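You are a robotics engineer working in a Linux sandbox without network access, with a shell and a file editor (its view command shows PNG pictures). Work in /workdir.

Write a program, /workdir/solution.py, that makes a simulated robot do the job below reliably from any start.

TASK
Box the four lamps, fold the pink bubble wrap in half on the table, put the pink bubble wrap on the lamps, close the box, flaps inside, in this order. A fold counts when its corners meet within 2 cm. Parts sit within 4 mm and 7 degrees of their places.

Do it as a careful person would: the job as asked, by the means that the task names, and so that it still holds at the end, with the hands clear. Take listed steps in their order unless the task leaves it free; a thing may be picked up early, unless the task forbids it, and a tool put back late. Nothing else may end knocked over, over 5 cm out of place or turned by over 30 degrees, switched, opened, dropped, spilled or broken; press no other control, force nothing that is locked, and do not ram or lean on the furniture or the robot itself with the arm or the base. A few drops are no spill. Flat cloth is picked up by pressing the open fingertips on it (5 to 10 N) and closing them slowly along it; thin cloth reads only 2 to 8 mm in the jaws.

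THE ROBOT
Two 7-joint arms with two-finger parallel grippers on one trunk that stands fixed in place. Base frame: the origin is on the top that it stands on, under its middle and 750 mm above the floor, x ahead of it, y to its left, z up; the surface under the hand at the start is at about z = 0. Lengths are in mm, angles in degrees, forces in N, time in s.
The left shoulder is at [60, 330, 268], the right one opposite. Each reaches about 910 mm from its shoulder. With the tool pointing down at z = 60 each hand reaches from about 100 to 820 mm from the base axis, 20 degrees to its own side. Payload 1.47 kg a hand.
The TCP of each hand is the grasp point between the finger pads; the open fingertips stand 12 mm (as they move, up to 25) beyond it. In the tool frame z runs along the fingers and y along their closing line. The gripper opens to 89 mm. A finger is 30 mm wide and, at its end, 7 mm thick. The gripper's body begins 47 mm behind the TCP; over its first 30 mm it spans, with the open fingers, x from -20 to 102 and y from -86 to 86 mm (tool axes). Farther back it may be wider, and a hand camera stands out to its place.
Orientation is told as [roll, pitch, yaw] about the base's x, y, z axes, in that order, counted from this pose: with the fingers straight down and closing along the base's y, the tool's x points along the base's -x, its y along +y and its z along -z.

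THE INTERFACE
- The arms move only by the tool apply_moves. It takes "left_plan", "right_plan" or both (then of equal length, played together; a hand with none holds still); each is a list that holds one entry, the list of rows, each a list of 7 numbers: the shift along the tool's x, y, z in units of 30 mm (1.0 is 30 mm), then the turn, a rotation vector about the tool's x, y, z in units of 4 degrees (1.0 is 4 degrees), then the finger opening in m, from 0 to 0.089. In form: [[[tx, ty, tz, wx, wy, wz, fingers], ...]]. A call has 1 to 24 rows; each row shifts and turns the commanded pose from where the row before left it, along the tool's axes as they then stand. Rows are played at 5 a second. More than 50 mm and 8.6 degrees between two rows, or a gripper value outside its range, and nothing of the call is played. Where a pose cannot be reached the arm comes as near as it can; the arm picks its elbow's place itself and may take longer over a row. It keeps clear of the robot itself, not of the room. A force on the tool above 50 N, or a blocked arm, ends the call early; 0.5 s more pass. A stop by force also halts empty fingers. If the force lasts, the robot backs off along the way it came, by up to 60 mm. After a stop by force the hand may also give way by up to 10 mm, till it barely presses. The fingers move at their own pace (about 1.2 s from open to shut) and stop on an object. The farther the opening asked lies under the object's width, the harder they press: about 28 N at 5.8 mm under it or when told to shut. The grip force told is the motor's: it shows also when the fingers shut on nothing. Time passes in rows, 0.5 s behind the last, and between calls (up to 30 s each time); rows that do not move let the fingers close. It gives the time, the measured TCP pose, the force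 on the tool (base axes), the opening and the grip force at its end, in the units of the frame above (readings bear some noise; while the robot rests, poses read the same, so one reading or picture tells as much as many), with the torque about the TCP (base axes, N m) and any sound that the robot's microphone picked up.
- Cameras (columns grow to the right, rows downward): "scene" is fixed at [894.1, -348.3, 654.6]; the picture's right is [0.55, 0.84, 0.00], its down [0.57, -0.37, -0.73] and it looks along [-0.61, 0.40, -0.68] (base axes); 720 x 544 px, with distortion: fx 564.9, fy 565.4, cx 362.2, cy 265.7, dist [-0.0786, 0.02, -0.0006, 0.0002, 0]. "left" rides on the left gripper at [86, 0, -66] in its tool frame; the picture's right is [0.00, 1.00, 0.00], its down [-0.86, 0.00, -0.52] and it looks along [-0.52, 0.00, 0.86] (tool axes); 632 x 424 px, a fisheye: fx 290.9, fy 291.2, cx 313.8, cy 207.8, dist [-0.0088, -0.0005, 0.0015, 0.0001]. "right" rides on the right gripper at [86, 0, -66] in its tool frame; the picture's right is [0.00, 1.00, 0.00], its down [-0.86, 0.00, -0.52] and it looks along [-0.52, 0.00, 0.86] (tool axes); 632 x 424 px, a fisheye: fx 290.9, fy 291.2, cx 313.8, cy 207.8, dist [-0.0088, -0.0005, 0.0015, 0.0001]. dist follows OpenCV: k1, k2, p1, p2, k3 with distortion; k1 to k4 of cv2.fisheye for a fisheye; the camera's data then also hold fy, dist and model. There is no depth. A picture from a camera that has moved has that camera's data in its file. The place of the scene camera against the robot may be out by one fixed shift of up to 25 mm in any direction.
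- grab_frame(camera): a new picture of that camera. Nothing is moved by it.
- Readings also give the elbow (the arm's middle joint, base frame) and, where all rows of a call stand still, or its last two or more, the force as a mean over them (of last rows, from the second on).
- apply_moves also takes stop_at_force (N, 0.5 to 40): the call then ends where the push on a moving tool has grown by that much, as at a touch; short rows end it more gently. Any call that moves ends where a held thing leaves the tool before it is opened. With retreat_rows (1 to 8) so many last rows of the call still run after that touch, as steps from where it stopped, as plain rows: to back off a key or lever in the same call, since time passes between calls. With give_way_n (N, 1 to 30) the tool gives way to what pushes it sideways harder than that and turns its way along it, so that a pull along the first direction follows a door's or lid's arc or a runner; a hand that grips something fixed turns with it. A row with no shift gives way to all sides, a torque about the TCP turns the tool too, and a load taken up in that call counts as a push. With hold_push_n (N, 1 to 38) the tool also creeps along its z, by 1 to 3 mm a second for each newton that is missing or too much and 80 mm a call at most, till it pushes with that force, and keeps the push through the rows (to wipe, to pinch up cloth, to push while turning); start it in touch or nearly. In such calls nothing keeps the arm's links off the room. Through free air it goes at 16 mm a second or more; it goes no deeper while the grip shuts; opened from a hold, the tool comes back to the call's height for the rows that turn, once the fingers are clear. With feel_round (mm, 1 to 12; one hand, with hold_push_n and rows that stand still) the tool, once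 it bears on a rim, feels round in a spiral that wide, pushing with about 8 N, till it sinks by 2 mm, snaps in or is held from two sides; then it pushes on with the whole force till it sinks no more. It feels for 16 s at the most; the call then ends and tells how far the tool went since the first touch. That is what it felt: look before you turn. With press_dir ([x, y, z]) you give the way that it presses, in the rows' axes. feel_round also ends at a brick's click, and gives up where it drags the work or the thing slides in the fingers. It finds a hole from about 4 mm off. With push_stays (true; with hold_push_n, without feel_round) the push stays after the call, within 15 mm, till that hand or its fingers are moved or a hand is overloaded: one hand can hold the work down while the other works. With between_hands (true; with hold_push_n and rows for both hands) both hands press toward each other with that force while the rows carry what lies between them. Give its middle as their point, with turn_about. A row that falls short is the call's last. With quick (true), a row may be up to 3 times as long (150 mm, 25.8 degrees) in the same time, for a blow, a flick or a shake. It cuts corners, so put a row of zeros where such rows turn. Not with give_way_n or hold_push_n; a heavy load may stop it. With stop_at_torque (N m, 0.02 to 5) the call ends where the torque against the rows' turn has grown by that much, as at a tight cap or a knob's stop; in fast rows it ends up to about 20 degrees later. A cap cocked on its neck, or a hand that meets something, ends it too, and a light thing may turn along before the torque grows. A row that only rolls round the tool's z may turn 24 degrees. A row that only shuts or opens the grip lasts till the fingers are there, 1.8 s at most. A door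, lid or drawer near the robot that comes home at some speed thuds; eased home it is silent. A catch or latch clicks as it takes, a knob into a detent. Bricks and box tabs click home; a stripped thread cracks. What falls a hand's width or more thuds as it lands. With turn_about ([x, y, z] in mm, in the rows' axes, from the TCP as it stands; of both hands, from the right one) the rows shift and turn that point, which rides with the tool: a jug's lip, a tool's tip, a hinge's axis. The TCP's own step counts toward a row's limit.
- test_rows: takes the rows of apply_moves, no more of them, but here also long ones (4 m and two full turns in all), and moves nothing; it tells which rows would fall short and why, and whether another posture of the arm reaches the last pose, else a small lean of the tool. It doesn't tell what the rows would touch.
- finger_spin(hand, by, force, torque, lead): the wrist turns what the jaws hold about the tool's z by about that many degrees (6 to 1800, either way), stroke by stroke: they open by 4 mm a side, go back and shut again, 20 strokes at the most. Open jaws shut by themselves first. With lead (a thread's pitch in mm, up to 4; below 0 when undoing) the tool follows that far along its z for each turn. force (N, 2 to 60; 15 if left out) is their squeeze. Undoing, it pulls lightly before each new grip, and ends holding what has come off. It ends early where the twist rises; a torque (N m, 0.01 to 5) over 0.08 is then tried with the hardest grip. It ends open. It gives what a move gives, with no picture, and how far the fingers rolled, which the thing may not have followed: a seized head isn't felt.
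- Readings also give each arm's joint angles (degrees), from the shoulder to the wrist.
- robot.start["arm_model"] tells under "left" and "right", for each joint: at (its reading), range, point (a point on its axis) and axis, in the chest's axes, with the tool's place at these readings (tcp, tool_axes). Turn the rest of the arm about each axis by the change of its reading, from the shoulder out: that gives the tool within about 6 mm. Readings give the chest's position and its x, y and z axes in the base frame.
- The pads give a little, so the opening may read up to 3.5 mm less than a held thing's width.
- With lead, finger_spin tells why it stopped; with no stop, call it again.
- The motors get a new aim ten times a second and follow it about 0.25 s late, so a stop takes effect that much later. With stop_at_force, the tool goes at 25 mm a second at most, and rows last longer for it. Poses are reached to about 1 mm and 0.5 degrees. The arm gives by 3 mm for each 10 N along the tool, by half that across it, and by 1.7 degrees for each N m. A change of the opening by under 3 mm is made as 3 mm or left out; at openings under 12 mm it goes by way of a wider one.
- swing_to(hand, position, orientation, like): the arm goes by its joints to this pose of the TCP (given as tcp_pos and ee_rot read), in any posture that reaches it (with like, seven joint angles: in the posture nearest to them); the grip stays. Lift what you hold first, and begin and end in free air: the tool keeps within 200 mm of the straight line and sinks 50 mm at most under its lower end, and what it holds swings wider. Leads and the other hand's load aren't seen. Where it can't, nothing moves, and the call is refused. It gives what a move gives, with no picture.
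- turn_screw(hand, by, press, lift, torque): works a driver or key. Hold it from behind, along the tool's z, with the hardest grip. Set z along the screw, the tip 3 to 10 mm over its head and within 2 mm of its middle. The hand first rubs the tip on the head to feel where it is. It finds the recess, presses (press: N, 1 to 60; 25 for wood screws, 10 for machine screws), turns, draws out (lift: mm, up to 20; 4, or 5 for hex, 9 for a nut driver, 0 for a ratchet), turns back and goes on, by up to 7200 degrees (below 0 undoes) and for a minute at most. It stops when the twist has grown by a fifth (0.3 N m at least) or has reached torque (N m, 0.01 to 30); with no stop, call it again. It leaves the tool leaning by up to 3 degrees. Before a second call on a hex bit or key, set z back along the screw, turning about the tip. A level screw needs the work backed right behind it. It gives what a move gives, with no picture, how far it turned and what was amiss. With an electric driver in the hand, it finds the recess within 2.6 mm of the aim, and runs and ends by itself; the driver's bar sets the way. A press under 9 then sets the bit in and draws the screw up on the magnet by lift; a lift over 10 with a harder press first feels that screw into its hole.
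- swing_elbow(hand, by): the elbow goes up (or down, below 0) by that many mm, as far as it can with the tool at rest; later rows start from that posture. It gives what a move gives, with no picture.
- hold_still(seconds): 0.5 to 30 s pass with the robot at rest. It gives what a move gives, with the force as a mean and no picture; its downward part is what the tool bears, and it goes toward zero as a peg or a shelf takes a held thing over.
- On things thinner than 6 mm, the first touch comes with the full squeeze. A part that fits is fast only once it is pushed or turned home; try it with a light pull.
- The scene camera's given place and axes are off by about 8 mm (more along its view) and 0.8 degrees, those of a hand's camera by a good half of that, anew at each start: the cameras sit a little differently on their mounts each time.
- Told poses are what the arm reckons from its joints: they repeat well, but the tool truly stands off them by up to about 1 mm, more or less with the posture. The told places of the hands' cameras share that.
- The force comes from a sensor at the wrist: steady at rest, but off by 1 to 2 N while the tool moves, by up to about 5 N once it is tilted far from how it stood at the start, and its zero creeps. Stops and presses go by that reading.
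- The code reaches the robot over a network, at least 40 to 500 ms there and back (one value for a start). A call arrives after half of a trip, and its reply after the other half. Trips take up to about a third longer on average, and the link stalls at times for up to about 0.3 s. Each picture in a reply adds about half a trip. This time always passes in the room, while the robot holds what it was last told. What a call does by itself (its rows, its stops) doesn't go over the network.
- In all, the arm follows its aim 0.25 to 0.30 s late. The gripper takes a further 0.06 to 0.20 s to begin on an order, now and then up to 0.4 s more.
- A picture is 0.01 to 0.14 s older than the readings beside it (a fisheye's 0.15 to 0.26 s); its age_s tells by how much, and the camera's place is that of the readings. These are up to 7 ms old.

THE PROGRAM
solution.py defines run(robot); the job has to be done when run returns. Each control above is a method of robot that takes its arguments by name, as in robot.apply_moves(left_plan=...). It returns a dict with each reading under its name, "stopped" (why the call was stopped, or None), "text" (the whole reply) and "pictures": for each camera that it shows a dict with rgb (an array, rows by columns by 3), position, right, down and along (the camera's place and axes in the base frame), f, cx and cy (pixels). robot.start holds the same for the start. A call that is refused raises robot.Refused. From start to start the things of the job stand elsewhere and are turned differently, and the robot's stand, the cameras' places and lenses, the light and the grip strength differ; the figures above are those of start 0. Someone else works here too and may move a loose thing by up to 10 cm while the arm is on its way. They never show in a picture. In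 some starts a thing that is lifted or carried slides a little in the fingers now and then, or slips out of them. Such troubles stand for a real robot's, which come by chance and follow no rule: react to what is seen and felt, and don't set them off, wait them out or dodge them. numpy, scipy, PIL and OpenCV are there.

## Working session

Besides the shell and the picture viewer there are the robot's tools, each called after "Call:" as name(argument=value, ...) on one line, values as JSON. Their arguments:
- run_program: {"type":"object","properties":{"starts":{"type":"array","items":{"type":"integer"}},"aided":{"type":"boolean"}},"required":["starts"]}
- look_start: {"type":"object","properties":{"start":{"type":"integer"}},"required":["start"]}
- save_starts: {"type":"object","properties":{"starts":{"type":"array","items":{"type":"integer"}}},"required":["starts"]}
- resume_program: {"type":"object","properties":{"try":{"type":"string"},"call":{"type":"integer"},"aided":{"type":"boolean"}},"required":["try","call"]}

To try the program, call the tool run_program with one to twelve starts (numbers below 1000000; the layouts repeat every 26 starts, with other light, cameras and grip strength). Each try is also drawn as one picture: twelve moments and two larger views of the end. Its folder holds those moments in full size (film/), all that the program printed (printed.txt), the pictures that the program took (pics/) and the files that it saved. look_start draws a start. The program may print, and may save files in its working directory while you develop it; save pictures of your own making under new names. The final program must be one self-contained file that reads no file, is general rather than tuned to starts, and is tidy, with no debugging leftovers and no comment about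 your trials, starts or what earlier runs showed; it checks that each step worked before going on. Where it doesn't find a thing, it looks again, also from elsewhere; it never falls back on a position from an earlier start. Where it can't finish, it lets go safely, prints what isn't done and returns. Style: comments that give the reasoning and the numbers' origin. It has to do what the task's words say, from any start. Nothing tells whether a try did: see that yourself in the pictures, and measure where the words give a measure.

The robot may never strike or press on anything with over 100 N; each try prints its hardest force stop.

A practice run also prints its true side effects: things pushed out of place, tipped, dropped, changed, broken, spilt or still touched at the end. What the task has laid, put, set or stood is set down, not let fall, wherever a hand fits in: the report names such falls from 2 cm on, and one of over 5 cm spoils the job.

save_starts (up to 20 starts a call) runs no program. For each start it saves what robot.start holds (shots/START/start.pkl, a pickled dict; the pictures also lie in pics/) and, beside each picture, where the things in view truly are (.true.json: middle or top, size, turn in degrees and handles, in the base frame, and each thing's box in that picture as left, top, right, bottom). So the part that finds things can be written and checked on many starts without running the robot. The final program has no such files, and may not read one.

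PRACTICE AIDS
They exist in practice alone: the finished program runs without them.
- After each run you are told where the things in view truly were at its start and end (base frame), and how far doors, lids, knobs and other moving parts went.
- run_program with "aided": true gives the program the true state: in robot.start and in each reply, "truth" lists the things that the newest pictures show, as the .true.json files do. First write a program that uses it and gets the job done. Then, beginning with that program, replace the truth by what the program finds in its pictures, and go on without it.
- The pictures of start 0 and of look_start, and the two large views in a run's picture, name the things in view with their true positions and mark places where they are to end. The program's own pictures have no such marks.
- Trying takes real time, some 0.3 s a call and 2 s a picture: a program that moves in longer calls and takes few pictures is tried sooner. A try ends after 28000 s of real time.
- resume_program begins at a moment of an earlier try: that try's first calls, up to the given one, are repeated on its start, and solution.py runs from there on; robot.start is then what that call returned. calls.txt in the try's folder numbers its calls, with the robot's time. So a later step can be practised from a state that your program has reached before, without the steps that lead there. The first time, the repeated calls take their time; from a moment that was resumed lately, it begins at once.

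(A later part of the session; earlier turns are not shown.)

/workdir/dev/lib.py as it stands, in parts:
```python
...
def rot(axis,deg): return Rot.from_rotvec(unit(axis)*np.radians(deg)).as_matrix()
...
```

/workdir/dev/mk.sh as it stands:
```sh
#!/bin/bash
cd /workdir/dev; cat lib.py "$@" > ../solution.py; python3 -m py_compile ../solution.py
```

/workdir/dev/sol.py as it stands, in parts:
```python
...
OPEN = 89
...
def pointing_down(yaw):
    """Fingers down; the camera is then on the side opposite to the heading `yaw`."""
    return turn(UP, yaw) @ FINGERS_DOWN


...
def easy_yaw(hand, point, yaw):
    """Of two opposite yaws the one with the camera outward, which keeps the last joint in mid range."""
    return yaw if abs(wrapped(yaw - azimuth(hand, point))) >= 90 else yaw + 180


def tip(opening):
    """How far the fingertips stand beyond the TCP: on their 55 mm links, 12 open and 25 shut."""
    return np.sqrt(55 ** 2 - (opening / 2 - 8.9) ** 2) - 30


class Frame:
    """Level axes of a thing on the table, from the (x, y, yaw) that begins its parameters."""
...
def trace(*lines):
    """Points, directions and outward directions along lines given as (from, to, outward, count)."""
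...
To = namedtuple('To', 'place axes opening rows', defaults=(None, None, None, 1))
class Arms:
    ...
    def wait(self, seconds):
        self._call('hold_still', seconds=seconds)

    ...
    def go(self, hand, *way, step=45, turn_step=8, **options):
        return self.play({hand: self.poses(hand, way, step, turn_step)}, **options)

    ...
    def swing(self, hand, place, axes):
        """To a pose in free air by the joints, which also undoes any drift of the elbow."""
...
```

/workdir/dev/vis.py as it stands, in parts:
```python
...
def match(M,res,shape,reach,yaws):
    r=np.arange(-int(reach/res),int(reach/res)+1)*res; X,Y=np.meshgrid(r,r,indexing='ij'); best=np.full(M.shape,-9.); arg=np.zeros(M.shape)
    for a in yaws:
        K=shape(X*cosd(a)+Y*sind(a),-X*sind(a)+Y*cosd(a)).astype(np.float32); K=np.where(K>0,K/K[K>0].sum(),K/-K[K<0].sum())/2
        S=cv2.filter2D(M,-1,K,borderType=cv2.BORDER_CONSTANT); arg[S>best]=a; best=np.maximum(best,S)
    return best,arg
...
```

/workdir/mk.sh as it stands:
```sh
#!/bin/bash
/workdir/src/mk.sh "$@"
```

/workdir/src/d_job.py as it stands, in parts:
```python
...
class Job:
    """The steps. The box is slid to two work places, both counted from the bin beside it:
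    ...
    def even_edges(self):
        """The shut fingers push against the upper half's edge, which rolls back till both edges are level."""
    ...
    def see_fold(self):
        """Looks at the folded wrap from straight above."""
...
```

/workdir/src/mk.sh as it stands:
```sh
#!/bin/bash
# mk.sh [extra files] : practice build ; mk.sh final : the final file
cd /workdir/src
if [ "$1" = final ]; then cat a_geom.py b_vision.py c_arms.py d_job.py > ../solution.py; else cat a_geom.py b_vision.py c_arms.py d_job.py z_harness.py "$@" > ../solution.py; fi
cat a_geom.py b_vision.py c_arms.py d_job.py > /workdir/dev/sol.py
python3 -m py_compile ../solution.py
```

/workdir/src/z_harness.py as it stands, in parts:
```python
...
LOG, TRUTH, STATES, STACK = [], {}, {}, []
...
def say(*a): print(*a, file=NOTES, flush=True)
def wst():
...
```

View /workdir/dev/a.png

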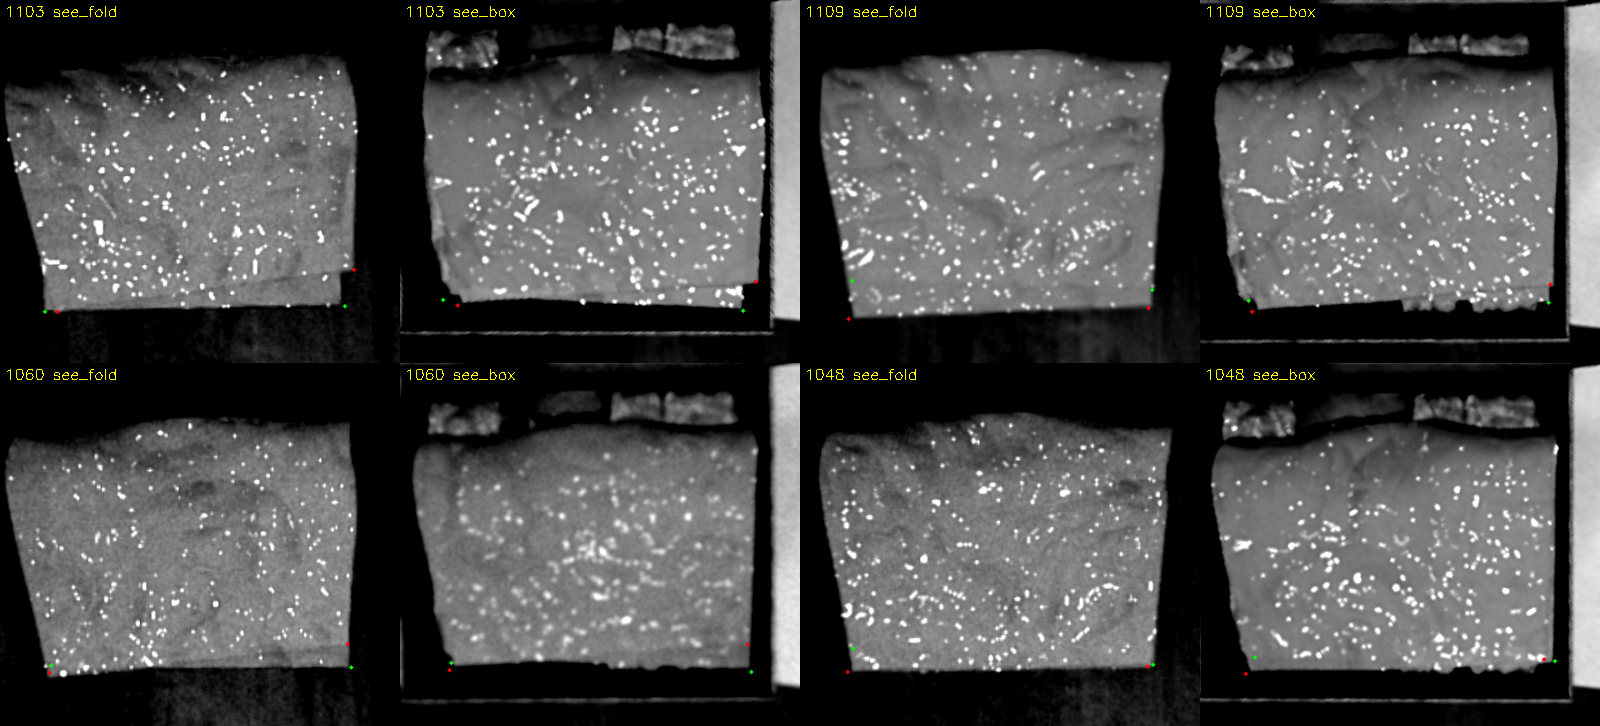

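```bash
cd /workdir; cat > x/p5.py <<'E'
def pairs():
    C = np.array(TRUTH['pink bubble wrap']['own_corners']); return wst() + ' y %s' % C[:, 1]
def body(job):
    arms = job.arms
    def push(u, z, depth):
        sheet = Frame(job.wrap); axes = pointing_down(sheet.yaw + 90 + (180 if False else 0))
        axes = pointing_down(easy_yaw('left', sheet.centre, sheet.yaw + 90))
        def at(v, h): return To(sheet.at(u, v + 15, h + tip(0)), axes, 0)
        arms.swing('left', at(12, 190).place, axes)
        arms.go('left', at(12, z + 30)._replace(rows=6), at(12, z))
        arms.go('left', at(-depth, z), step=4); a = pairs()
        arms.wait(1)
        arms.go('left', at(10, z), at(10, 90), To(opening=OPEN), step=15); arms.wait(2)
        say('S push', u, z, depth, '|', a, '|', pairs())
        job.see_fold(); say('S seen', job.wrap)
    say('S start', pairs(), job.wrap)
    for u, z, depth in ((20, 28, 8), (20, 28, 12), (20, 36, 16), (0, 20, 10)):
        C = np.array(TRUTH['pink bubble wrap']['own_corners'])
        if C[2, 1] - C[3, 1] < 5:
            job.even_edges(); job.see_fold(); say('S evened', pairs(), job.wrap)
        push(u, z, depth)
E
cd src; python3 res.py ../x/p5.py 063_start1103:202; grep -n 'see_fold\|see_box' ../runs/063_start1103/notes.txt | cut -c1-60 | sed -n 8,14p
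```

```text
063_start1103:202 202 cover_lamps 314.5
35:  see_box 145-149 t223 [ 497.1 -314.9  -89.1  183.   180.
37:  see_box 154-158 t237 [ 496.8 -313.   -89.2  186.   180.
44:  see_box 175-179 t267 [ 497.  -314.4  -89.1  186.1  180.
50:  see_fold 198-202 t314 [544.2 249.6   1.6 173.3 135.4] w
52:  see_box 202-207 t322 [ 496.9 -314.4  -89.1  185.9  180.
54:  see_box 218-227 t350 [ 481.1 -181.9   -0.   186.7  181.
56:  see_fold 227-231 t357 [543.2 249.9   1.9 173.6 135.9] w
```

Call:
resume_program(try="063_start1103", call=202, aided=true)

```text
start 1103: the program ran to its end; ended at 402 s after 45 calls; force stops 0; side effects: none; picture: runs/070_start1103/film.png
truly, at the start (base frame, mm): mailer box middle [307.0, -281.0, 30.0], turned -55.0 degrees; long wrapped lamp middle [321.0, 154.0, 21.0], turned -93.0 degrees; short wrapped lamp middle [274.0, 78.0, 21.0], turned -90.0 degrees; long wrapped lamp middle [296.0, 14.0, 21.0], turned -86.0 degrees; long wrapped lamp middle [272.0, -72.0, 21.0], turned -90.0 degrees; pink bubble wrap middle [540.0, 15.0, 2.0], its own corners [[458.0, 170.0, 2.0], [457.0, -140.0, 3.0], [622.0, -140.0, 2.0], [623.0, 170.0, 2.0]], 100% lying open; table top [350.0, -50.0, 0.0], turned -90.0 degrees; lamps top [307.0, -281.0, 45.0], turned -55.0 degrees; mailer box lid middle [455.0, -179.0, 60.0], turned to 180.9 degrees (shut 0.0, open 180.0); mailer box tuck flap middle [532.0, -126.0, 74.0], turned to 68.0 degrees (shut 90.0, open 0.0); mailer box right flap middle [384.0, -389.0, 76.0], turned to 152.1 degrees (shut 0.0, open 180.0); mailer box left flap middle [231.0, -167.0, 58.0], turned to 180.1 degrees (shut 0.0, open 180.0); white weighing tray middle [295.0, 258.0, 13.0], turned -90.0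 degrees; marker pen middle [460.0, 370.0, 9.0], turned -70.0 degrees; green pass sticker middle [350.0, 358.0, 1.0], turned -70.0 degrees; green pass sticker middle [300.0, 355.0, 1.0], turned -80.0 degrees
truly, at the end (base frame, mm): mailer box middle [496.0, -315.0, 30.0], turned -89.0 degrees; long wrapped lamp middle [498.0, -387.0, 24.0], turned -88.0 degrees; short wrapped lamp middle [494.0, -296.0, 24.0], turned -93.0 degrees; long wrapped lamp middle [496.0, -343.0, 24.0], turned -91.0 degrees; long wrapped lamp middle [499.0, -243.0, 24.0], turned -85.0 degrees; pink bubble wrap middle [542.0, 164.0, 16.0], its own corners [[455.0, 94.0, 2.0], [466.0, 96.0, 7.0], [631.0, 111.0, 7.0], [620.0, 84.0, 2.0]], 48% lying open; table top [350.0, -50.0, 0.0], turned -90.0 degrees; lamps top [496.0, -315.0, 45.0], turned -89.0 degrees; marker pen middle [460.0, 370.0, 9.0], turned -70.0 degrees; white weighing tray middle [295.0, 258.0, 13.0], turned -90.0 degrees; mailer box right flap middle [501.0, -448.0, 76.0], turned to 152.3 degrees (shut 0.0, open 180.0); blue bin middle [399.0, -632.0, 65.0], turned -96.0 degrees; green pass sticker middle [350.0, 358.0, 1.0], turned -70.0 degrees; large bubble wrap sheet middle [411.0, -634.0, 24.0], its own corners [[285.0, -523.0, 43.0], [255.0, -714.0, 37.0], [549.0, -744.0, 39.0], [559.0, -552.0, 39.0]], 89% lying open; green pass sticker middle [300.0, 355.0, 1.0], turned -80.0 degrees; sticker sheet middle [300.0, 355.0, 0.0], turned -86.0 degrees
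truly, parts that move: mailer box lid turns from 0 (shut) to 180 (open) degrees: 180.9 at the start, 180.9 to 185.8 on the way, 185.8 at the end; mailer box tuck flap turns from 90 (shut) to 0 (open) degrees: 68 at the start, 67.9 to 68 on the way, 67.9 at the end; mailer box right flap turns from 0 (shut) to 180 (open) degrees: 152.1 at the start, 152.1 to 152.3 on the way, 152.3 at the end; mailer box left flap turns from 0 (shut) to 180 (open) degrees: 180.1 at the start, 180.1 to 180.4 on the way, 180.4 at the end; parcel scale tare button slides from 0 (shut) to 2 (open) mm: -0 at the start, -0 to -0 on the way, -0 at the end; print key slides from 0 (shut) to 3 (open) mm: -0 at the start, -0 to -0 on the way, -0 at the end
063_start1103:202
```

```bash
cd /workdir/runs; grep '^S' 070*/notes.txt | cut -c1-250
```

```text
S start wrap top44 dx+6 dy+10 rot+19 gaps 9 21 y [112. 112. 135. 115.] [544.2 249.6   1.6 173.3 135.4]
S push 20 28 8 | wrap top45 dx+4 dy+8 rot+17 gaps 7 17 y [109. 107. 123. 107.] | wrap top45 dx+6 dy+14 rot+21 gaps 10 25 y [109. 112. 131. 107.]
S seen [545.2 245.2   0.3 173.3 135.9]
S push 20 28 12 | wrap top44 dx+5 dy+8 rot+17 gaps 8 18 y [106. 105. 114.  97.] | wrap top45 dx+8 dy+13 rot+22 gaps 10 26 y [106. 108. 121.  97.]
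S seen [546.5 238.7  -2.5 173.2 136. ]
S push 20 36 16 | wrap top46 dx+6 dy+6 rot+17 gaps 9 17 y [106. 103. 112.  97.] | wrap top46 dx+10 dy+15 rot+24 gaps 12 30 y [106. 109. 124.  97.]
S seen [548.5 238.5  -2.5 172.9 136. ]
S push 0 20 10 | wrap top46 dx+10 dy+14 rot+25 gaps 12 30 y [ 94.  96. 111.  84.] | wrap top46 dx+10 dy+14 rot+25 gaps 12 30 y [ 94.  96. 111.  84.]
S seen [547.7 226.5  -2.6 173.1 136.7]
```

```bash
cd /workdir/runs; for d in 063_*; do echo -n "${d#*_} $(grep VARY $d/notes.txt | cut -c6-9) "; python3 - $d <<'P'
import sys,re
o=[]
for l in open(sys.argv[1]+'/trace.txt'):
    m=re.match(r'W \d+ (\w+) wrap top(\d+) dx(\S+) dy(\S+) rot(\S+)',l)
    if m and int(m[2])<100: o.append((m[1],'(%+d,%+d)'%(int(m[4])-int(m[5])/2,int(m[4])+int(m[5])/2)))
for k in ('lay_folded','take_by_fold','lay_in_box'):
    x=[b for a,b in o if a==k]
    print(' '.join({'lay_folded':x,'take_by_fold':x[:1]+x[-1:],'lay_in_box':x[:3]}[k]),end=' | ')
x=[b for a,b in o if a=='fold_flap']; print(x[-1:] and x[-1])
P
done
```

```text
start1100 7.0  (-8,+4) (-19,-3) (-10,+6) | (-5,+13) (-14,+6) | (-13,+5) (-14,+2) (-10,+10) | (-4,+12)
start1101 8.5  (-9,+1) (-19,-8) (-7,+3) | (+0,+15) (-11,+3) | (-9,+5) (-14,-1) (-8,+8) | (+0,+16)
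start1102 7.0  (-5,+1) (-21,-9) (-10,+2) | (-5,+11) (-11,+3) | (-16,+8) (-21,+1) (-8,+16) | (-6,+18)
start1103 7.0  (-4,+0) (-13,-6) (-4,+12) | (+0,+19) (-10,+6) | (-11,+7) (-17,+7) (-2,+16) | (+2,+17)
start1104 8.5  (-6,+2) (-20,-10) (-12,-2) | (-12,-2) (-10,+2) | (-12,+0) (-16,-6) (-10,+4) | (-3,+11)
start1105 7.0   |  |  | []
start1106 7.0  (-7,+1) (-21,-11) (-7,+5) | (+0,+16) (-13,+5) | (-8,+6) (-8,+8) (-8,+12) | (+0,+15)
start1107 8.5  (-7,-3) (-13,-1) (-12,+0) | (-12,+0) (-14,+2) | (-20,+6) (-20,+0) (-9,+15) | (-5,+13)
start1108 8.5  (-2,-1) (-19,-9) (-13,-3) | (-13,-3) (-11,+1) | (-13,+3) (-19,-8) (-12,+4) | (-4,+12)
start1109 7.0  (-3,+0) (-21,-10) (-21,-10) | (-21,-10) (-9,+1) | (-10,+2) (-14,-9) (-5,+9) | (+0,+11)
start1110 8.5  (-7,+0) (-23,-12) (-12,-3) | (+0,+12) (-13,+1) | (-13,+5) (-15,+3) (-12,+8) | (-6,+12)
start1111 8.5  (+0,+0) (-4,+4) (+2,+16) | (+2,+16) (-5,+7) | (-2,+2) (-5,+5) (+4,+22) | (+7,+20)
```

```bash
cd /workdir; cat > x/v4.py <<'E'
def vary(robot):
    rng = np.random.default_rng(int(abs(robot.start['left_tcp_pos'][0])*10+abs(robot.start['right_tcp_pos'][1])*10+robot.start['pictures']['scene']['f']*100))
    Job.DEPTH = float(rng.choice([36, 40])); say('VARY', Job.DEPTH, Job.K)
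E
cat > dev/pairs.sh <<'E'
#!/bin/bash
cd /workdir/runs; for d in $1_*; do echo -n "${d#*_} $(grep VARY $d/notes.txt | cut -c6-) "; python3 - $d <<'P'
import sys,re
o=[]
f=lambda dy,rot:'(%+d,%+d)'%(int(dy)-int(rot)/2,int(dy)+int(rot)/2)
for l in open(sys.argv[1]+'/trace.txt'):
    m=re.match(r'W \d+ (\w+) wrap top(\d+) dx(\S+) dy(\S+) rot(\S+)',l)
    if m and int(m[2])<100: o.append((m[1],f(m[4],m[5])))
for k in ('lay_folded','take_by_fold','lay_in_box'):
    x=[b for a,b in o if a==k]
    print(''.join({'lay_folded':x[1:],'take_by_fold':x[:1]+x[-1:],'lay_in_box':x[:3]}[k]),end=' | ')
x=[b for a,b in o if a=='fold_flap']; print(x[-1:] and x[-1],end=' | ')
N=open(sys.argv[1]+'/notes.txt').read()
m=re.findall(r'tuck_in.*dx(\S+) dy(\S+) rot(\S+) gaps (\d+) (\d+) in box c(\S+)',N)
if m: m=m[-1]; print('dx',m[0],f(m[1],m[2]),'G',max(int(m[3]),int(m[4])),'c',m[5],end='')
m=re.findall(r'take_by_fold.*',N); t=re.findall(r'see_fold.*gaps (\d+) (\d+)',N)
print(' table',t and max(map(int,t[-1])),'setbacks',len(re.findall(r'^  \w+ \d+ SETBACK',N,re.M)))
P
done
E
chmod +x dev/pairs.sh; ./mk.sh ../x/v4.py
```

```text
(no output)
```

Call:
run_program(starts=[1131,1139,1142,1125,1112,1114,1115,1117,1118,1119,1120,1121], aided=true)

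```text
start 1131: the program ran to its end; ended at 597 s after 306 calls; force stops 0; side effects: none; picture: runs/071_start1131/film.png
truly, at the start (base frame, mm): mailer box middle [439.0, -202.0, 30.0], turned -78.0 degrees; long wrapped lamp middle [245.0, 262.0, 21.0], turned -91.0 degrees; short wrapped lamp middle [244.0, 183.0, 21.0], turned -99.0 degrees; long wrapped lamp middle [261.0, 111.0, 21.0], turned 89.0 degrees; long wrapped lamp middle [225.0, 13.0, 21.0], turned -62.0 degrees; pink bubble wrap middle [540.0, 115.0, 2.0], its own corners [[458.0, 270.0, 2.0], [458.0, -40.0, 3.0], [622.0, -40.0, 2.0], [622.0, 270.0, 2.0]], 100% lying open; table top [350.0, 50.0, 0.0], turned -90.0 degrees; lamps top [439.0, -202.0, 45.0], turned -78.0 degrees; mailer box left flap middle [412.0, -67.0, 58.0], turned to 180.1 degrees (shut 0.0, open 180.0); white weighing tray middle [295.0, 358.0, 13.0], turned -90.0 degrees; mailer box right flap middle [470.0, -331.0, 76.0], turned to 152.1 degrees (shut 0.0, open 180.0); mailer box lid middle [615.0, -163.0, 60.0], turned to 180.9 degrees (shut 0.0, open 180.0); green pass sticker middle [350.0, 459.0, 1.0], turned -70.0 degrees; marker pen middle [460.0, 470.0, 9.0], turned -70.0 degrees; green pass sticker middle [300.0, 455.0, 1.0], turned -80.0 degrees; sticker sheet middle [300.0, 455.0, 0.0], turned -86.0 degrees
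truly, at the end (base frame, mm): mailer box middle [481.0, -70.0, 30.0], turned -1.0 degrees; long wrapped lamp middle [552.0, -73.0, 24.0], turned 1.0 degrees; short wrapped lamp middle [462.0, -73.0, 24.0], turned -4.0 degrees; long wrapped lamp middle [509.0, -73.0, 24.0], turned 176.0 degrees; long wrapped lamp middle [409.0, -70.0, 24.0], turned 3.0 degrees; pink bubble wrap middle [485.0, -69.0, 49.0], its own corners [[407.0, -136.0, 42.0], [407.0, -147.0, 46.0], [571.0, -128.0, 49.0], [571.0, -140.0, 44.0]], 50% lying open; table top [350.0, 50.0, 0.0], turned -90.0 degrees; lamps top [481.0, -70.0, 45.0], turned -1.0 degrees; mailer box left flap middle [418.0, -67.0, 59.0], turned to 1.0 degrees (shut 0.0, open 180.0); mailer box lid middle [481.0, -68.0, 62.0], turned to 0.1 degrees (shut 0.0, open 180.0); mailer box right flap middle [544.0, -69.0, 59.0], turned to 1.0 degrees (shut 0.0, open 180.0); parcel scale tare button middle [237.0, 591.0, 19.0], slid to -0.0 (shut 0.0, open 2.0); parcel scale middle [345.0, 665.0, 9.0], turned -90.0 degrees; green pass sticker middle [250.0, 451.0, 1.0], turned -90.0 degrees; green pass sticker middle [300.0, 455.0, 1.0], turned -80.0 degrees; sticker sheet middle [300.0, 455.0, 0.0], turned -86.0 degrees
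truly, parts that move: mailer box left flap turns from 0 (shut) to 180 (open) degrees: 180.1 at the start, -0 to 180.6 on the way, 1 at the end; mailer box right flap turns from 0 (shut) to 180 (open) degrees: 152.1 at the start, -0 to 152.7 on the way, 1 at the end; mailer box lid turns from 0 (shut) to 180 (open) degrees: 180.9 at the start, 0.1 to 188.1 on the way, 0.1 at the end; parcel scale tare button slides from 0 (shut) to 2 (open) mm: -0 at the start, -0 to -0 on the way, -0 at the end; mailer box tuck flap turns from 90 (shut) to 0 (open) degrees: 68 at the start, 0 to 87.3 on the way, 87.3 at the end
Done.
END wrap top57 dx+0 dy+0 rot+21 gaps 12 13 in box c(3,1) yaw0 (-

start 1139: the program ran to its end; ended at 551 s after 288 calls; force stops 0; side effects: none; picture: runs/071_start1139/film.png
truly, at the start (base frame, mm): mailer box middle [405.0, -177.0, 30.0], turned -4.0 degrees; long wrapped lamp middle [313.0, 263.0, 21.0], turned -88.0 degrees; short wrapped lamp middle [304.0, 190.0, 21.0], turned -94.0 degrees; long wrapped lamp middle [301.0, 103.0, 21.0], turned -91.0 degrees; long wrapped lamp middle [293.0, 27.0, 21.0], turned -100.0 degrees; pink bubble wrap middle [540.0, 115.0, 2.0], its own corners [[458.0, 270.0, 2.0], [458.0, -40.0, 3.0], [622.0, -40.0, 2.0], [623.0, 270.0, 2.0]], 100% lying open; lamps top [405.0, -177.0, 45.0], turned -4.0 degrees; mailer box right flap middle [537.0, -184.0, 76.0], turned to 152.1 degrees (shut 0.0, open 180.0); mailer box lid middle [418.0, 3.0, 60.0], turned to 180.9 degrees (shut 0.0, open 180.0); mailer box left flap middle [268.0, -164.0, 58.0], turned to 180.1 degrees (shut 0.0, open 180.0); mailer box tuck flap middle [424.0, 96.0, 74.0], turned to 68.0 degrees (shut 90.0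, open 0.0); white weighing tray middle [295.0, 358.0, 13.0], turned -90.0 degrees; green pass sticker middle [350.0, 458.0, 1.0], turned -70.0 degrees; green pass sticker middle [300.0, 455.0, 1.0], turned -80.0 degrees; sticker sheet middle [300.0, 455.0, 0.0], turned -86.0 degrees
truly, at the end (base frame, mm): mailer box middle [481.0, -83.0, 30.0], turned -1.0 degrees; long wrapped lamp middle [553.0, -82.0, 24.0], turned 1.0 degrees; short wrapped lamp middle [463.0, -84.0, 24.0], turned -4.0 degrees; long wrapped lamp middle [510.0, -83.0, 24.0], turned -3.0 degrees; long wrapped lamp middle [409.0, -79.0, 24.0], turned 2.0 degrees; pink bubble wrap middle [479.0, -87.0, 49.0], its own corners [[396.0, -149.0, 41.0], [400.0, -163.0, 44.0], [564.0, -148.0, 50.0], [560.0, -160.0, 45.0]], 49% lying open; table top [350.0, 50.0, 0.0], turned -90.0 degrees; lamps top [481.0, -83.0, 45.0], turned -1.0 degrees; mailer box left flap middle [418.0, -79.0, 59.0], turned to 1.0 degrees (shut 0.0, open 180.0); mailer box lid middle [481.0, -81.0, 63.0], turned to 0.8 degrees (shut 0.0, open 180.0); mailer box right flap middle [544.0, -81.0, 59.0], turned to 1.0 degrees (shut 0.0, open 180.0); parcel scale tare button middle [238.0, 591.0, 19.0], slid to -0.0 (shut 0.0, open 2.0); parcel scale middle [345.0, 665.0, 9.0], turned -90.0 degrees; green pass sticker middle [250.0, 451.0, 1.0], turned -90.0 degrees; green pass sticker middle [300.0, 455.0, 1.0], turned -80.0 degrees; sticker sheet middle [300.0, 455.0, 0.0], turned -86.0 degrees
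truly, parts that move: mailer box right flap turns from 0 (shut) to 180 (open) degrees: 152.1 at the start, -0 to 152.7 on the way, 1 at the end; mailer box lid turns from 0 (shut) to 180 (open) degrees: 180.9 at the start, 0.4 to 186.7 on the way, 0.8 at the end; mailer box left flap turns from 0 (shut) to 180 (open) degrees: 180.1 at the start, -0 to 180.7 on the way, 1 at the end; mailer box tuck flap turns from 90 (shut) to 0 (open) degrees: 68 at the start, 11.2 to 88 on the way, 88 at the end; parcel scale tare button slides from 0 (shut) to 2 (open) mm: -0 at the start, -0 to -0 on the way, -0 at the end
Done.
END wrap top57 dx+4 dy-0 rot+25 gaps 15 14 in box c(-1,-4) yaw-2

start 1142: the program ran to its end; ended at 522 s after 288 calls; force stops 0; side effects: none; picture: runs/071_start1142/film.png
truly, at the start (base frame, mm): mailer box middle [333.0, -185.0, 30.0], turned -94.0 degrees; long wrapped lamp middle [291.0, 263.0, 21.0], turned -88.0 degrees; short wrapped lamp middle [287.0, 175.0, 21.0], turned -91.0 degrees; long wrapped lamp middle [346.0, 112.0, 21.0], turned -93.0 degrees; long wrapped lamp middle [351.0, 9.0, 21.0], turned -119.0 degrees; pink bubble wrap middle [540.0, 115.0, 2.0], its own corners [[458.0, 270.0, 2.0], [458.0, -40.0, 3.0], [622.0, -40.0, 2.0], [623.0, 270.0, 2.0]], 100% lying open; table top [350.0, 50.0, 0.0], turned -90.0 degrees; lamps top [333.0, -185.0, 45.0], turned -94.0 degrees; mailer box lid middle [513.0, -197.0, 60.0], turned to 180.9 degrees (shut 0.0, open 180.0); mailer box left flap middle [345.0, -49.0, 58.0], turned to 180.1 degrees (shut 0.0, open 180.0); mailer box tuck flap middle [606.0, -203.0, 74.0], turned to 68.0 degrees (shut 90.0, open 0.0); mailer box right flap middle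 [327.0, -318.0, 76.0], turned to 152.1 degrees (shut 0.0, open 180.0); white weighing tray middle [295.0, 358.0, 13.0], turned -90.0 degrees; green pass sticker middle [350.0, 458.0, 1.0], turned -70.0 degrees; marker pen middle [460.0, 470.0, 9.0], turned -70.0 degrees; green pass sticker middle [300.0, 455.0, 1.0], turned -80.0 degrees
truly, at the end (base frame, mm): mailer box middle [479.0, -77.0, 30.0], turned -1.0 degrees; long wrapped lamp middle [551.0, -78.0, 24.0], turned 0.0 degrees; short wrapped lamp middle [461.0, -80.0, 24.0], turned -3.0 degrees; long wrapped lamp middle [508.0, -78.0, 24.0], turned -3.0 degrees; long wrapped lamp middle [407.0, -72.0, 24.0], turned 3.0 degrees; pink bubble wrap middle [479.0, -75.0, 49.0], its own corners [[400.0, -144.0, 41.0], [397.0, -148.0, 45.0], [562.0, -137.0, 50.0], [564.0, -148.0, 45.0]], 49% lying open; table top [350.0, 50.0, 0.0], turned -90.0 degrees; lamps top [479.0, -77.0, 45.0], turned -1.0 degrees; mailer box left flap middle [417.0, -74.0, 59.0], turned to 1.0 degrees (shut 0.0, open 180.0); mailer box lid middle [480.0, -75.0, 62.0], turned to 0.2 degrees (shut 0.0, open 180.0); mailer box right flap middle [542.0, -75.0, 59.0], turned to 1.0 degrees (shut 0.0, open 180.0); mailer box tuck flap middle [478.0, -164.0, 46.0], turned to 87.3 degrees (shut 90.0, open 0.0); parcel scale tare button middle [238.0, 591.0, 19.0], slid to -0.0 (shut 0.0, open 2.0); parcel scale middle [345.0, 665.0, 9.0], turned -90.0 degrees; green pass sticker middle [250.0, 451.0, 1.0], turned -90.0 degrees; green pass sticker middle [300.0, 455.0, 1.0], turned -80.0 degrees
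truly, parts that move: mailer box lid turns from 0 (shut) to 180 (open) degrees: 180.9 at the start, 0.2 to 185.4 on the way, 0.2 at the end; mailer box left flap turns from 0 (shut) to 180 (open) degrees: 180.1 at the start, -0 to 180.5 on the way, 1 at the end; mailer box tuck flap turns from 90 (shut) to 0 (open) degrees: 68 at the start, 25.9 to 87.3 on the way, 87.3 at the end; mailer box right flap turns from 0 (shut) to 180 (open) degrees: 152.1 at the start, -0 to 152.5 on the way, 1 at the end; parcel scale tare button slides from 0 (shut) to 2 (open) mm: -0 at the start, -0 to -0 on the way, -0 at the end
Done.
END wrap top57 dx-2 dy+3 rot+14 gaps 6 12 in box c(0,1) yaw0 (-7

start 1125: the program ran to its end; ended at 623 s after 293 calls; force stops 0; side effects: none; picture: runs/071_start1125/film.png
truly, at the start (base frame, mm): mailer box middle [328.0, -61.0, 30.0], turned -14.0 degrees; long wrapped lamp middle [340.0, 361.0, 21.0], turned -89.0 degrees; short wrapped lamp middle [361.0, 277.0, 21.0], turned -94.0 degrees; long wrapped lamp middle [310.0, 210.0, 21.0], turned -88.0 degrees; long wrapped lamp middle [216.0, 98.0, 21.0], turned 87.0 degrees; pink bubble wrap middle [540.0, 215.0, 2.0], its own corners [[458.0, 370.0, 2.0], [458.0, 60.0, 3.0], [623.0, 60.0, 2.0], [623.0, 370.0, 2.0]], 100% lying open; table top [350.0, 150.0, 0.0], turned -90.0 degrees; lamps top [328.0, -61.0, 45.0], turned -14.0 degrees; mailer box right flap middle [458.0, -91.0, 76.0], turned to 152.1 degrees (shut 0.0, open 180.0); mailer box lid middle [372.0, 113.0, 60.0], turned to 180.9 degrees (shut 0.0, open 180.0); mailer box tuck flap middle [394.0, 204.0, 74.0], turned to 68.0 degrees (shut 90.0, open 0.0); marker pen middle [460.0, 570.0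, 9.0], turned -70.0 degrees; green pass sticker middle [350.0, 558.0, 1.0], turned -70.0 degrees; white weighing tray middle [295.0, 458.0, 13.0], turned -90.0 degrees; green pass sticker middle [300.0, 555.0, 1.0], turned -80.0 degrees; sticker sheet middle [300.0, 555.0, 0.0], turned -86.0 degrees
truly, at the end (base frame, mm): mailer box middle [478.0, 21.0, 30.0], turned 0.0 degrees; long wrapped lamp middle [550.0, 20.0, 24.0], turned 2.0 degrees; short wrapped lamp middle [460.0, 18.0, 24.0], turned -3.0 degrees; long wrapped lamp middle [507.0, 20.0, 24.0], turned -1.0 degrees; long wrapped lamp middle [408.0, 22.0, 24.0], turned -179.0 degrees; pink bubble wrap middle [477.0, 21.0, 49.0], its own corners [[396.0, -45.0, 41.0], [392.0, -50.0, 45.0], [556.0, -44.0, 50.0], [561.0, -56.0, 45.0]], 51% lying open; table top [350.0, 150.0, 0.0], turned -90.0 degrees; lamps top [478.0, 21.0, 45.0], turned 0.0 degrees; mailer box left flap middle [415.0, 24.0, 59.0], turned to 1.0 degrees (shut 0.0, open 180.0); mailer box lid middle [478.0, 23.0, 62.0], turned to 0.6 degrees (shut 0.0, open 180.0); mailer box right flap middle [541.0, 23.0, 59.0], turned to 1.0 degrees (shut 0.0, open 180.0); parcel scale tare button middle [238.0, 691.0, 19.0], slid to -0.0 (shut 0.0, open 2.0); green pass sticker middle [250.0, 551.0, 1.0], turned -90.0 degrees; green pass sticker middle [300.0, 555.0, 1.0], turned -80.0 degrees; sticker sheet middle [300.0, 555.0, 0.0], turned -86.0 degrees; green pass sticker middle [350.0, 558.0, 1.0], turned -70.0 degrees
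truly, parts that move: mailer box right flap turns from 0 (shut) to 180 (open) degrees: 152.1 at the start, -0 to 152.7 on the way, 1 at the end; mailer box lid turns from 0 (shut) to 180 (open) degrees: 180.9 at the start, 0.6 to 186.2 on the way, 0.6 at the end; mailer box tuck flap turns from 90 (shut) to 0 (open) degrees: 68 at the start, 15.6 to 87.7 on the way, 87.7 at the end; parcel scale tare button slides from 0 (shut) to 2 (open) mm: -0 at the start, -0 to -0 on the way, -0 at the end; mailer box left flap turns from 0 (shut) to 180 (open) degrees: 180.1 at the start, -0 to 180.7 on the way, 1 at the end
Could not box the four lamps: swing_to was refused: it found no way there; nothing moved
Done.
END wrap top57 dx-4 dy+3 rot+16 gaps 8 14 in box c(-1,0) yaw-3 (

start 1112: the program ran to its end; ended at 550 s after 308 calls; force stops 0; side effects: none; picture: runs/071_start1112/film.png
truly, at the start (base frame, mm): mailer box middle [243.0, -55.0, 30.0], turned -100.0 degrees; long wrapped lamp middle [299.0, 357.0, 21.0], turned -93.0 degrees; short wrapped lamp middle [244.0, 281.0, 21.0], turned -97.0 degrees; long wrapped lamp middle [304.0, 208.0, 21.0], turned -91.0 degrees; long wrapped lamp middle [299.0, 113.0, 21.0], turned -85.0 degrees; pink bubble wrap middle [490.0, 215.0, 2.0], its own corners [[408.0, 370.0, 2.0], [408.0, 60.0, 3.0], [573.0, 60.0, 2.0], [573.0, 370.0, 2.0]], 100% lying open; table top [300.0, 150.0, 0.0], turned -90.0 degrees; lamps top [243.0, -55.0, 45.0], turned -100.0 degrees; mailer box tuck flap middle [513.0, -101.0, 74.0], turned to 68.0 degrees (shut 90.0, open 0.0); mailer box lid middle [421.0, -85.0, 60.0], turned to 180.9 degrees (shut 0.0, open 180.0); marker pen middle [410.0, 570.0, 9.0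], turned -70.0 degrees; white weighing tray middle [245.0, 458.0, 13.0], turned -90.0 degrees; green pass sticker middle [300.0, 558.0, 1.0], turned -70.0 degrees; mailer box left flap middle [269.0, 80.0, 58.0], turned to 180.1 degrees (shut 0.0, open 180.0); green pass sticker middle [250.0, 555.0, 1.0], turned -80.0 degrees; sticker sheet middle [250.0, 555.0, 0.0], turned -86.0 degrees
truly, at the end (base frame, mm): mailer box middle [482.0, 11.0, 30.0], turned -1.0 degrees; long wrapped lamp middle [553.0, 9.0, 24.0], turned 1.0 degrees; short wrapped lamp middle [463.0, 8.0, 24.0], turned -2.0 degrees; long wrapped lamp middle [510.0, 9.0, 24.0], turned -3.0 degrees; long wrapped lamp middle [410.0, 15.0, 24.0], turned 2.0 degrees; pink bubble wrap middle [485.0, 12.0, 49.0], its own corners [[407.0, -56.0, 40.0], [408.0, -66.0, 44.0], [571.0, -44.0, 50.0], [572.0, -58.0, 45.0]], 49% lying open; table top [300.0, 150.0, 0.0], turned -90.0 degrees; lamps top [482.0, 11.0, 45.0], turned -1.0 degrees; mailer box left flap middle [419.0, 14.0, 59.0], turned to 1.0 degrees (shut 0.0, open 180.0); mailer box lid middle [482.0, 13.0, 62.0], turned to 0.5 degrees (shut 0.0, open 180.0); mailer box right flap middle [544.0, 13.0, 59.0], turned to 1.0 degrees (shut 0.0, open 180.0); green pass sticker middle [250.0, 555.0, 1.0], turned -80.0 degrees; sticker sheet middle [250.0, 555.0, 0.0], turned -86.0 degrees; parcel scale tare button middle [188.0, 691.0, 19.0], slid to -0.0 (shut 0.0, open 2.0); green pass sticker middle [300.0, 558.0, 1.0], turned -70.0 degrees; green pass sticker middle [200.0, 551.0, 1.0], turned -90.0 degrees
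truly, parts that move: mailer box tuck flap turns from 90 (shut) to 0 (open) degrees: 68 at the start, 5 to 87.7 on the way, 87.7 at the end; mailer box lid turns from 0 (shut) to 180 (open) degrees: 180.9 at the start, 0.2 to 186.7 on the way, 0.5 at the end; mailer box left flap turns from 0 (shut) to 180 (open) degrees: 180.1 at the start, -0 to 180.6 on the way, 1 at the end; parcel scale tare button slides from 0 (shut) to 2 (open) mm: -0 at the start, -0 to -0 on the way, -0 at the end; mailer box right flap turns from 0 (shut) to 180 (open) degrees: 152.1 at the start, -0 to 152.6 on the way, 1 at the end
Done.
END wrap top57 dx+0 dy+2 rot+22 gaps 11 15 in box c(2,1) yaw0 (-

start 1114: the program ran to its end; ended at 548 s after 288 calls; force stops 0; side effects: none; picture: runs/071_start1114/film.png
truly, at the start (base frame, mm): mailer box middle [385.0, -196.0, 30.0], turned -95.0 degrees; long wrapped lamp middle [351.0, 259.0, 21.0], turned -84.0 degrees; short wrapped lamp middle [349.0, 186.0, 21.0], turned -89.0 degrees; long wrapped lamp middle [318.0, 110.0, 21.0], turned -87.0 degrees; long wrapped lamp middle [247.0, 6.0, 21.0], turned -68.0 degrees; pink bubble wrap middle [540.0, 115.0, 2.0], its own corners [[458.0, 270.0, 2.0], [458.0, -40.0, 3.0], [622.0, -40.0, 2.0], [623.0, 270.0, 2.0]], 100% lying open; table top [350.0, 50.0, 0.0], turned -90.0 degrees; lamps top [385.0, -196.0, 45.0], turned -95.0 degrees; mailer box left flap middle [399.0, -60.0, 58.0], turned to 180.1 degrees (shut 0.0, open 180.0); mailer box lid middle [564.0, -212.0, 60.0], turned to 180.9 degrees (shut 0.0, open 180.0); mailer box right flap middle [376.0, -329.0, 76.0], turned to 152.1 degrees (shut 0.0, open 180.0); mailer box tuck flap middle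 [657.0, -219.0, 74.0], turned to 68.0 degrees (shut 90.0, open 0.0); white weighing tray middle [295.0, 358.0, 13.0], turned -90.0 degrees; green pass sticker middle [350.0, 458.0, 1.0], turned -70.0 degrees; green pass sticker middle [300.0, 455.0, 1.0], turned -80.0 degrees; sticker sheet middle [300.0, 455.0, 0.0], turned -86.0 degrees
truly, at the end (base frame, mm): mailer box middle [481.0, -74.0, 30.0], turned -1.0 degrees; long wrapped lamp middle [552.0, -75.0, 24.0], turned 1.0 degrees; short wrapped lamp middle [463.0, -76.0, 24.0], turned -3.0 degrees; long wrapped lamp middle [509.0, -75.0, 24.0], turned -3.0 degrees; long wrapped lamp middle [409.0, -71.0, 24.0], turned 3.0 degrees; pink bubble wrap middle [482.0, -79.0, 49.0], its own corners [[404.0, -148.0, 40.0], [400.0, -151.0, 44.0], [564.0, -135.0, 50.0], [569.0, -155.0, 45.0]], 51% lying open; table top [350.0, 50.0, 0.0], turned -90.0 degrees; lamps top [481.0, -74.0, 45.0], turned -1.0 degrees; mailer box left flap middle [418.0, -71.0, 59.0], turned to 1.0 degrees (shut 0.0, open 180.0); mailer box lid middle [481.0, -72.0, 62.0], turned to 0.4 degrees (shut 0.0, open 180.0); mailer box right flap middle [543.0, -73.0, 59.0], turned to 1.0 degrees (shut 0.0, open 180.0); mailer box tuck flap middle [479.0, -161.0, 47.0], turned to 87.5 degrees (shut 90.0, open 0.0); parcel scale tare button middle [238.0, 591.0, 19.0], slid to -0.0 (shut 0.0, open 2.0); parcel scale middle [345.0, 665.0, 9.0], turned -90.0 degrees; green pass sticker middle [250.0, 451.0, 1.0], turned -90.0 degrees; green pass sticker middle [300.0, 455.0, 1.0], turned -80.0 degrees
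truly, parts that move: mailer box left flap turns from 0 (shut) to 180 (open) degrees: 180.1 at the start, -0 to 180.6 on the way, 1 at the end; mailer box lid turns from 0 (shut) to 180 (open) degrees: 180.9 at the start, 0.4 to 187.2 on the way, 0.4 at the end; mailer box right flap turns from 0 (shut) to 180 (open) degrees: 152.1 at the start, -0 to 152.6 on the way, 1 at the end; mailer box tuck flap turns from 90 (shut) to 0 (open) degrees: 68 at the start, 12.5 to 87.5 on the way, 87.5 at the end; parcel scale tare button slides from 0 (shut) to 2 (open) mm: -0 at the start, -0 to -0 on the way, -0 at the end; print key slides from 0 (shut) to 3 (open) mm: -0 at the start, -0 to -0 on the way, -0 at the end
Done.
END wrap top57 dx-4 dy+8 rot+22 gaps 6 21 in box c(1,-4) yaw-1 (

start 1115: the program ran to its end; ended at 631 s after 288 calls; force stops 0; side effects: none; picture: runs/071_start1115/film.png
truly, at the start (base frame, mm): mailer box middle [335.0, -221.0, 30.0], turned -11.0 degrees; long wrapped lamp middle [295.0, 203.0, 21.0], turned -90.0 degrees; short wrapped lamp middle [350.0, 132.0, 21.0], turned -90.0 degrees; long wrapped lamp middle [278.0, 55.0, 21.0], turned -93.0 degrees; pink bubble wrap middle [540.0, 65.0, 2.0], its own corners [[458.0, 220.0, 2.0], [457.0, -90.0, 3.0], [622.0, -90.0, 2.0], [623.0, 220.0, 2.0]], 100% lying open; lamps top [335.0, -221.0, 45.0], turned -11.0 degrees; mailer box lid middle [371.0, -44.0, 60.0], turned to 180.9 degrees (shut 0.0, open 180.0); mailer box tuck flap middle [388.0, 48.0, 74.0], turned to 68.0 degrees (shut 90.0, open 0.0); mailer box right flap middle [466.0, -244.0, 76.0], turned to 152.1 degrees (shut 0.0, open 180.0); mailer box left flap middle [201.0, -192.0, 58.0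], turned to 180.1 degrees (shut 0.0, open 180.0); white weighing tray middle [295.0, 308.0, 13.0], turned -90.0 degrees; marker pen middle [460.0, 420.0, 9.0], turned -70.0 degrees; green pass sticker middle [350.0, 408.0, 1.0], turned -70.0 degrees; green pass sticker middle [300.0, 405.0, 1.0], turned -80.0 degrees; sticker sheet middle [300.0, 405.0, 0.0], turned -86.0 degrees; green pass sticker middle [250.0, 401.0, 1.0], turned -90.0 degrees
truly, at the end (base frame, mm): mailer box middle [479.0, -124.0, 30.0], turned 0.0 degrees; long wrapped lamp middle [551.0, -124.0, 24.0], turned 2.0 degrees; short wrapped lamp middle [462.0, -127.0, 24.0], turned -3.0 degrees; long wrapped lamp middle [508.0, -126.0, 24.0], turned -1.0 degrees; long wrapped lamp middle [407.0, -122.0, 24.0], turned 4.0 degrees; pink bubble wrap middle [482.0, -124.0, 49.0], its own corners [[406.0, -195.0, 40.0], [407.0, -204.0, 44.0], [570.0, -177.0, 50.0], [571.0, -192.0, 45.0]], 49% lying open; table top [350.0, 0.0, 0.0], turned -90.0 degrees; lamps top [479.0, -124.0, 45.0], turned 0.0 degrees; mailer box left flap middle [416.0, -122.0, 59.0], turned to 1.0 degrees (shut 0.0, open 180.0); mailer box lid middle [479.0, -122.0, 63.0], turned to 1.0 degrees (shut 0.0, open 180.0); mailer box right flap middle [542.0, -122.0, 59.0], turned to 1.0 degrees (shut 0.0, open 180.0); mailer box tuck flap middle [479.0, -211.0, 49.0], turned to 88.1 degrees (shut 90.0, open 0.0); parcel scale tare button middle [238.0, 541.0, 19.0], slid to -0.0 (shut 0.0, open 2.0); parcel scale middle [345.0, 615.0, 9.0], turned -90.0 degrees; green pass sticker middle [250.0, 401.0, 1.0], turned -90.0 degrees; green pass sticker middle [300.0, 405.0, 1.0], turned -80.0 degrees
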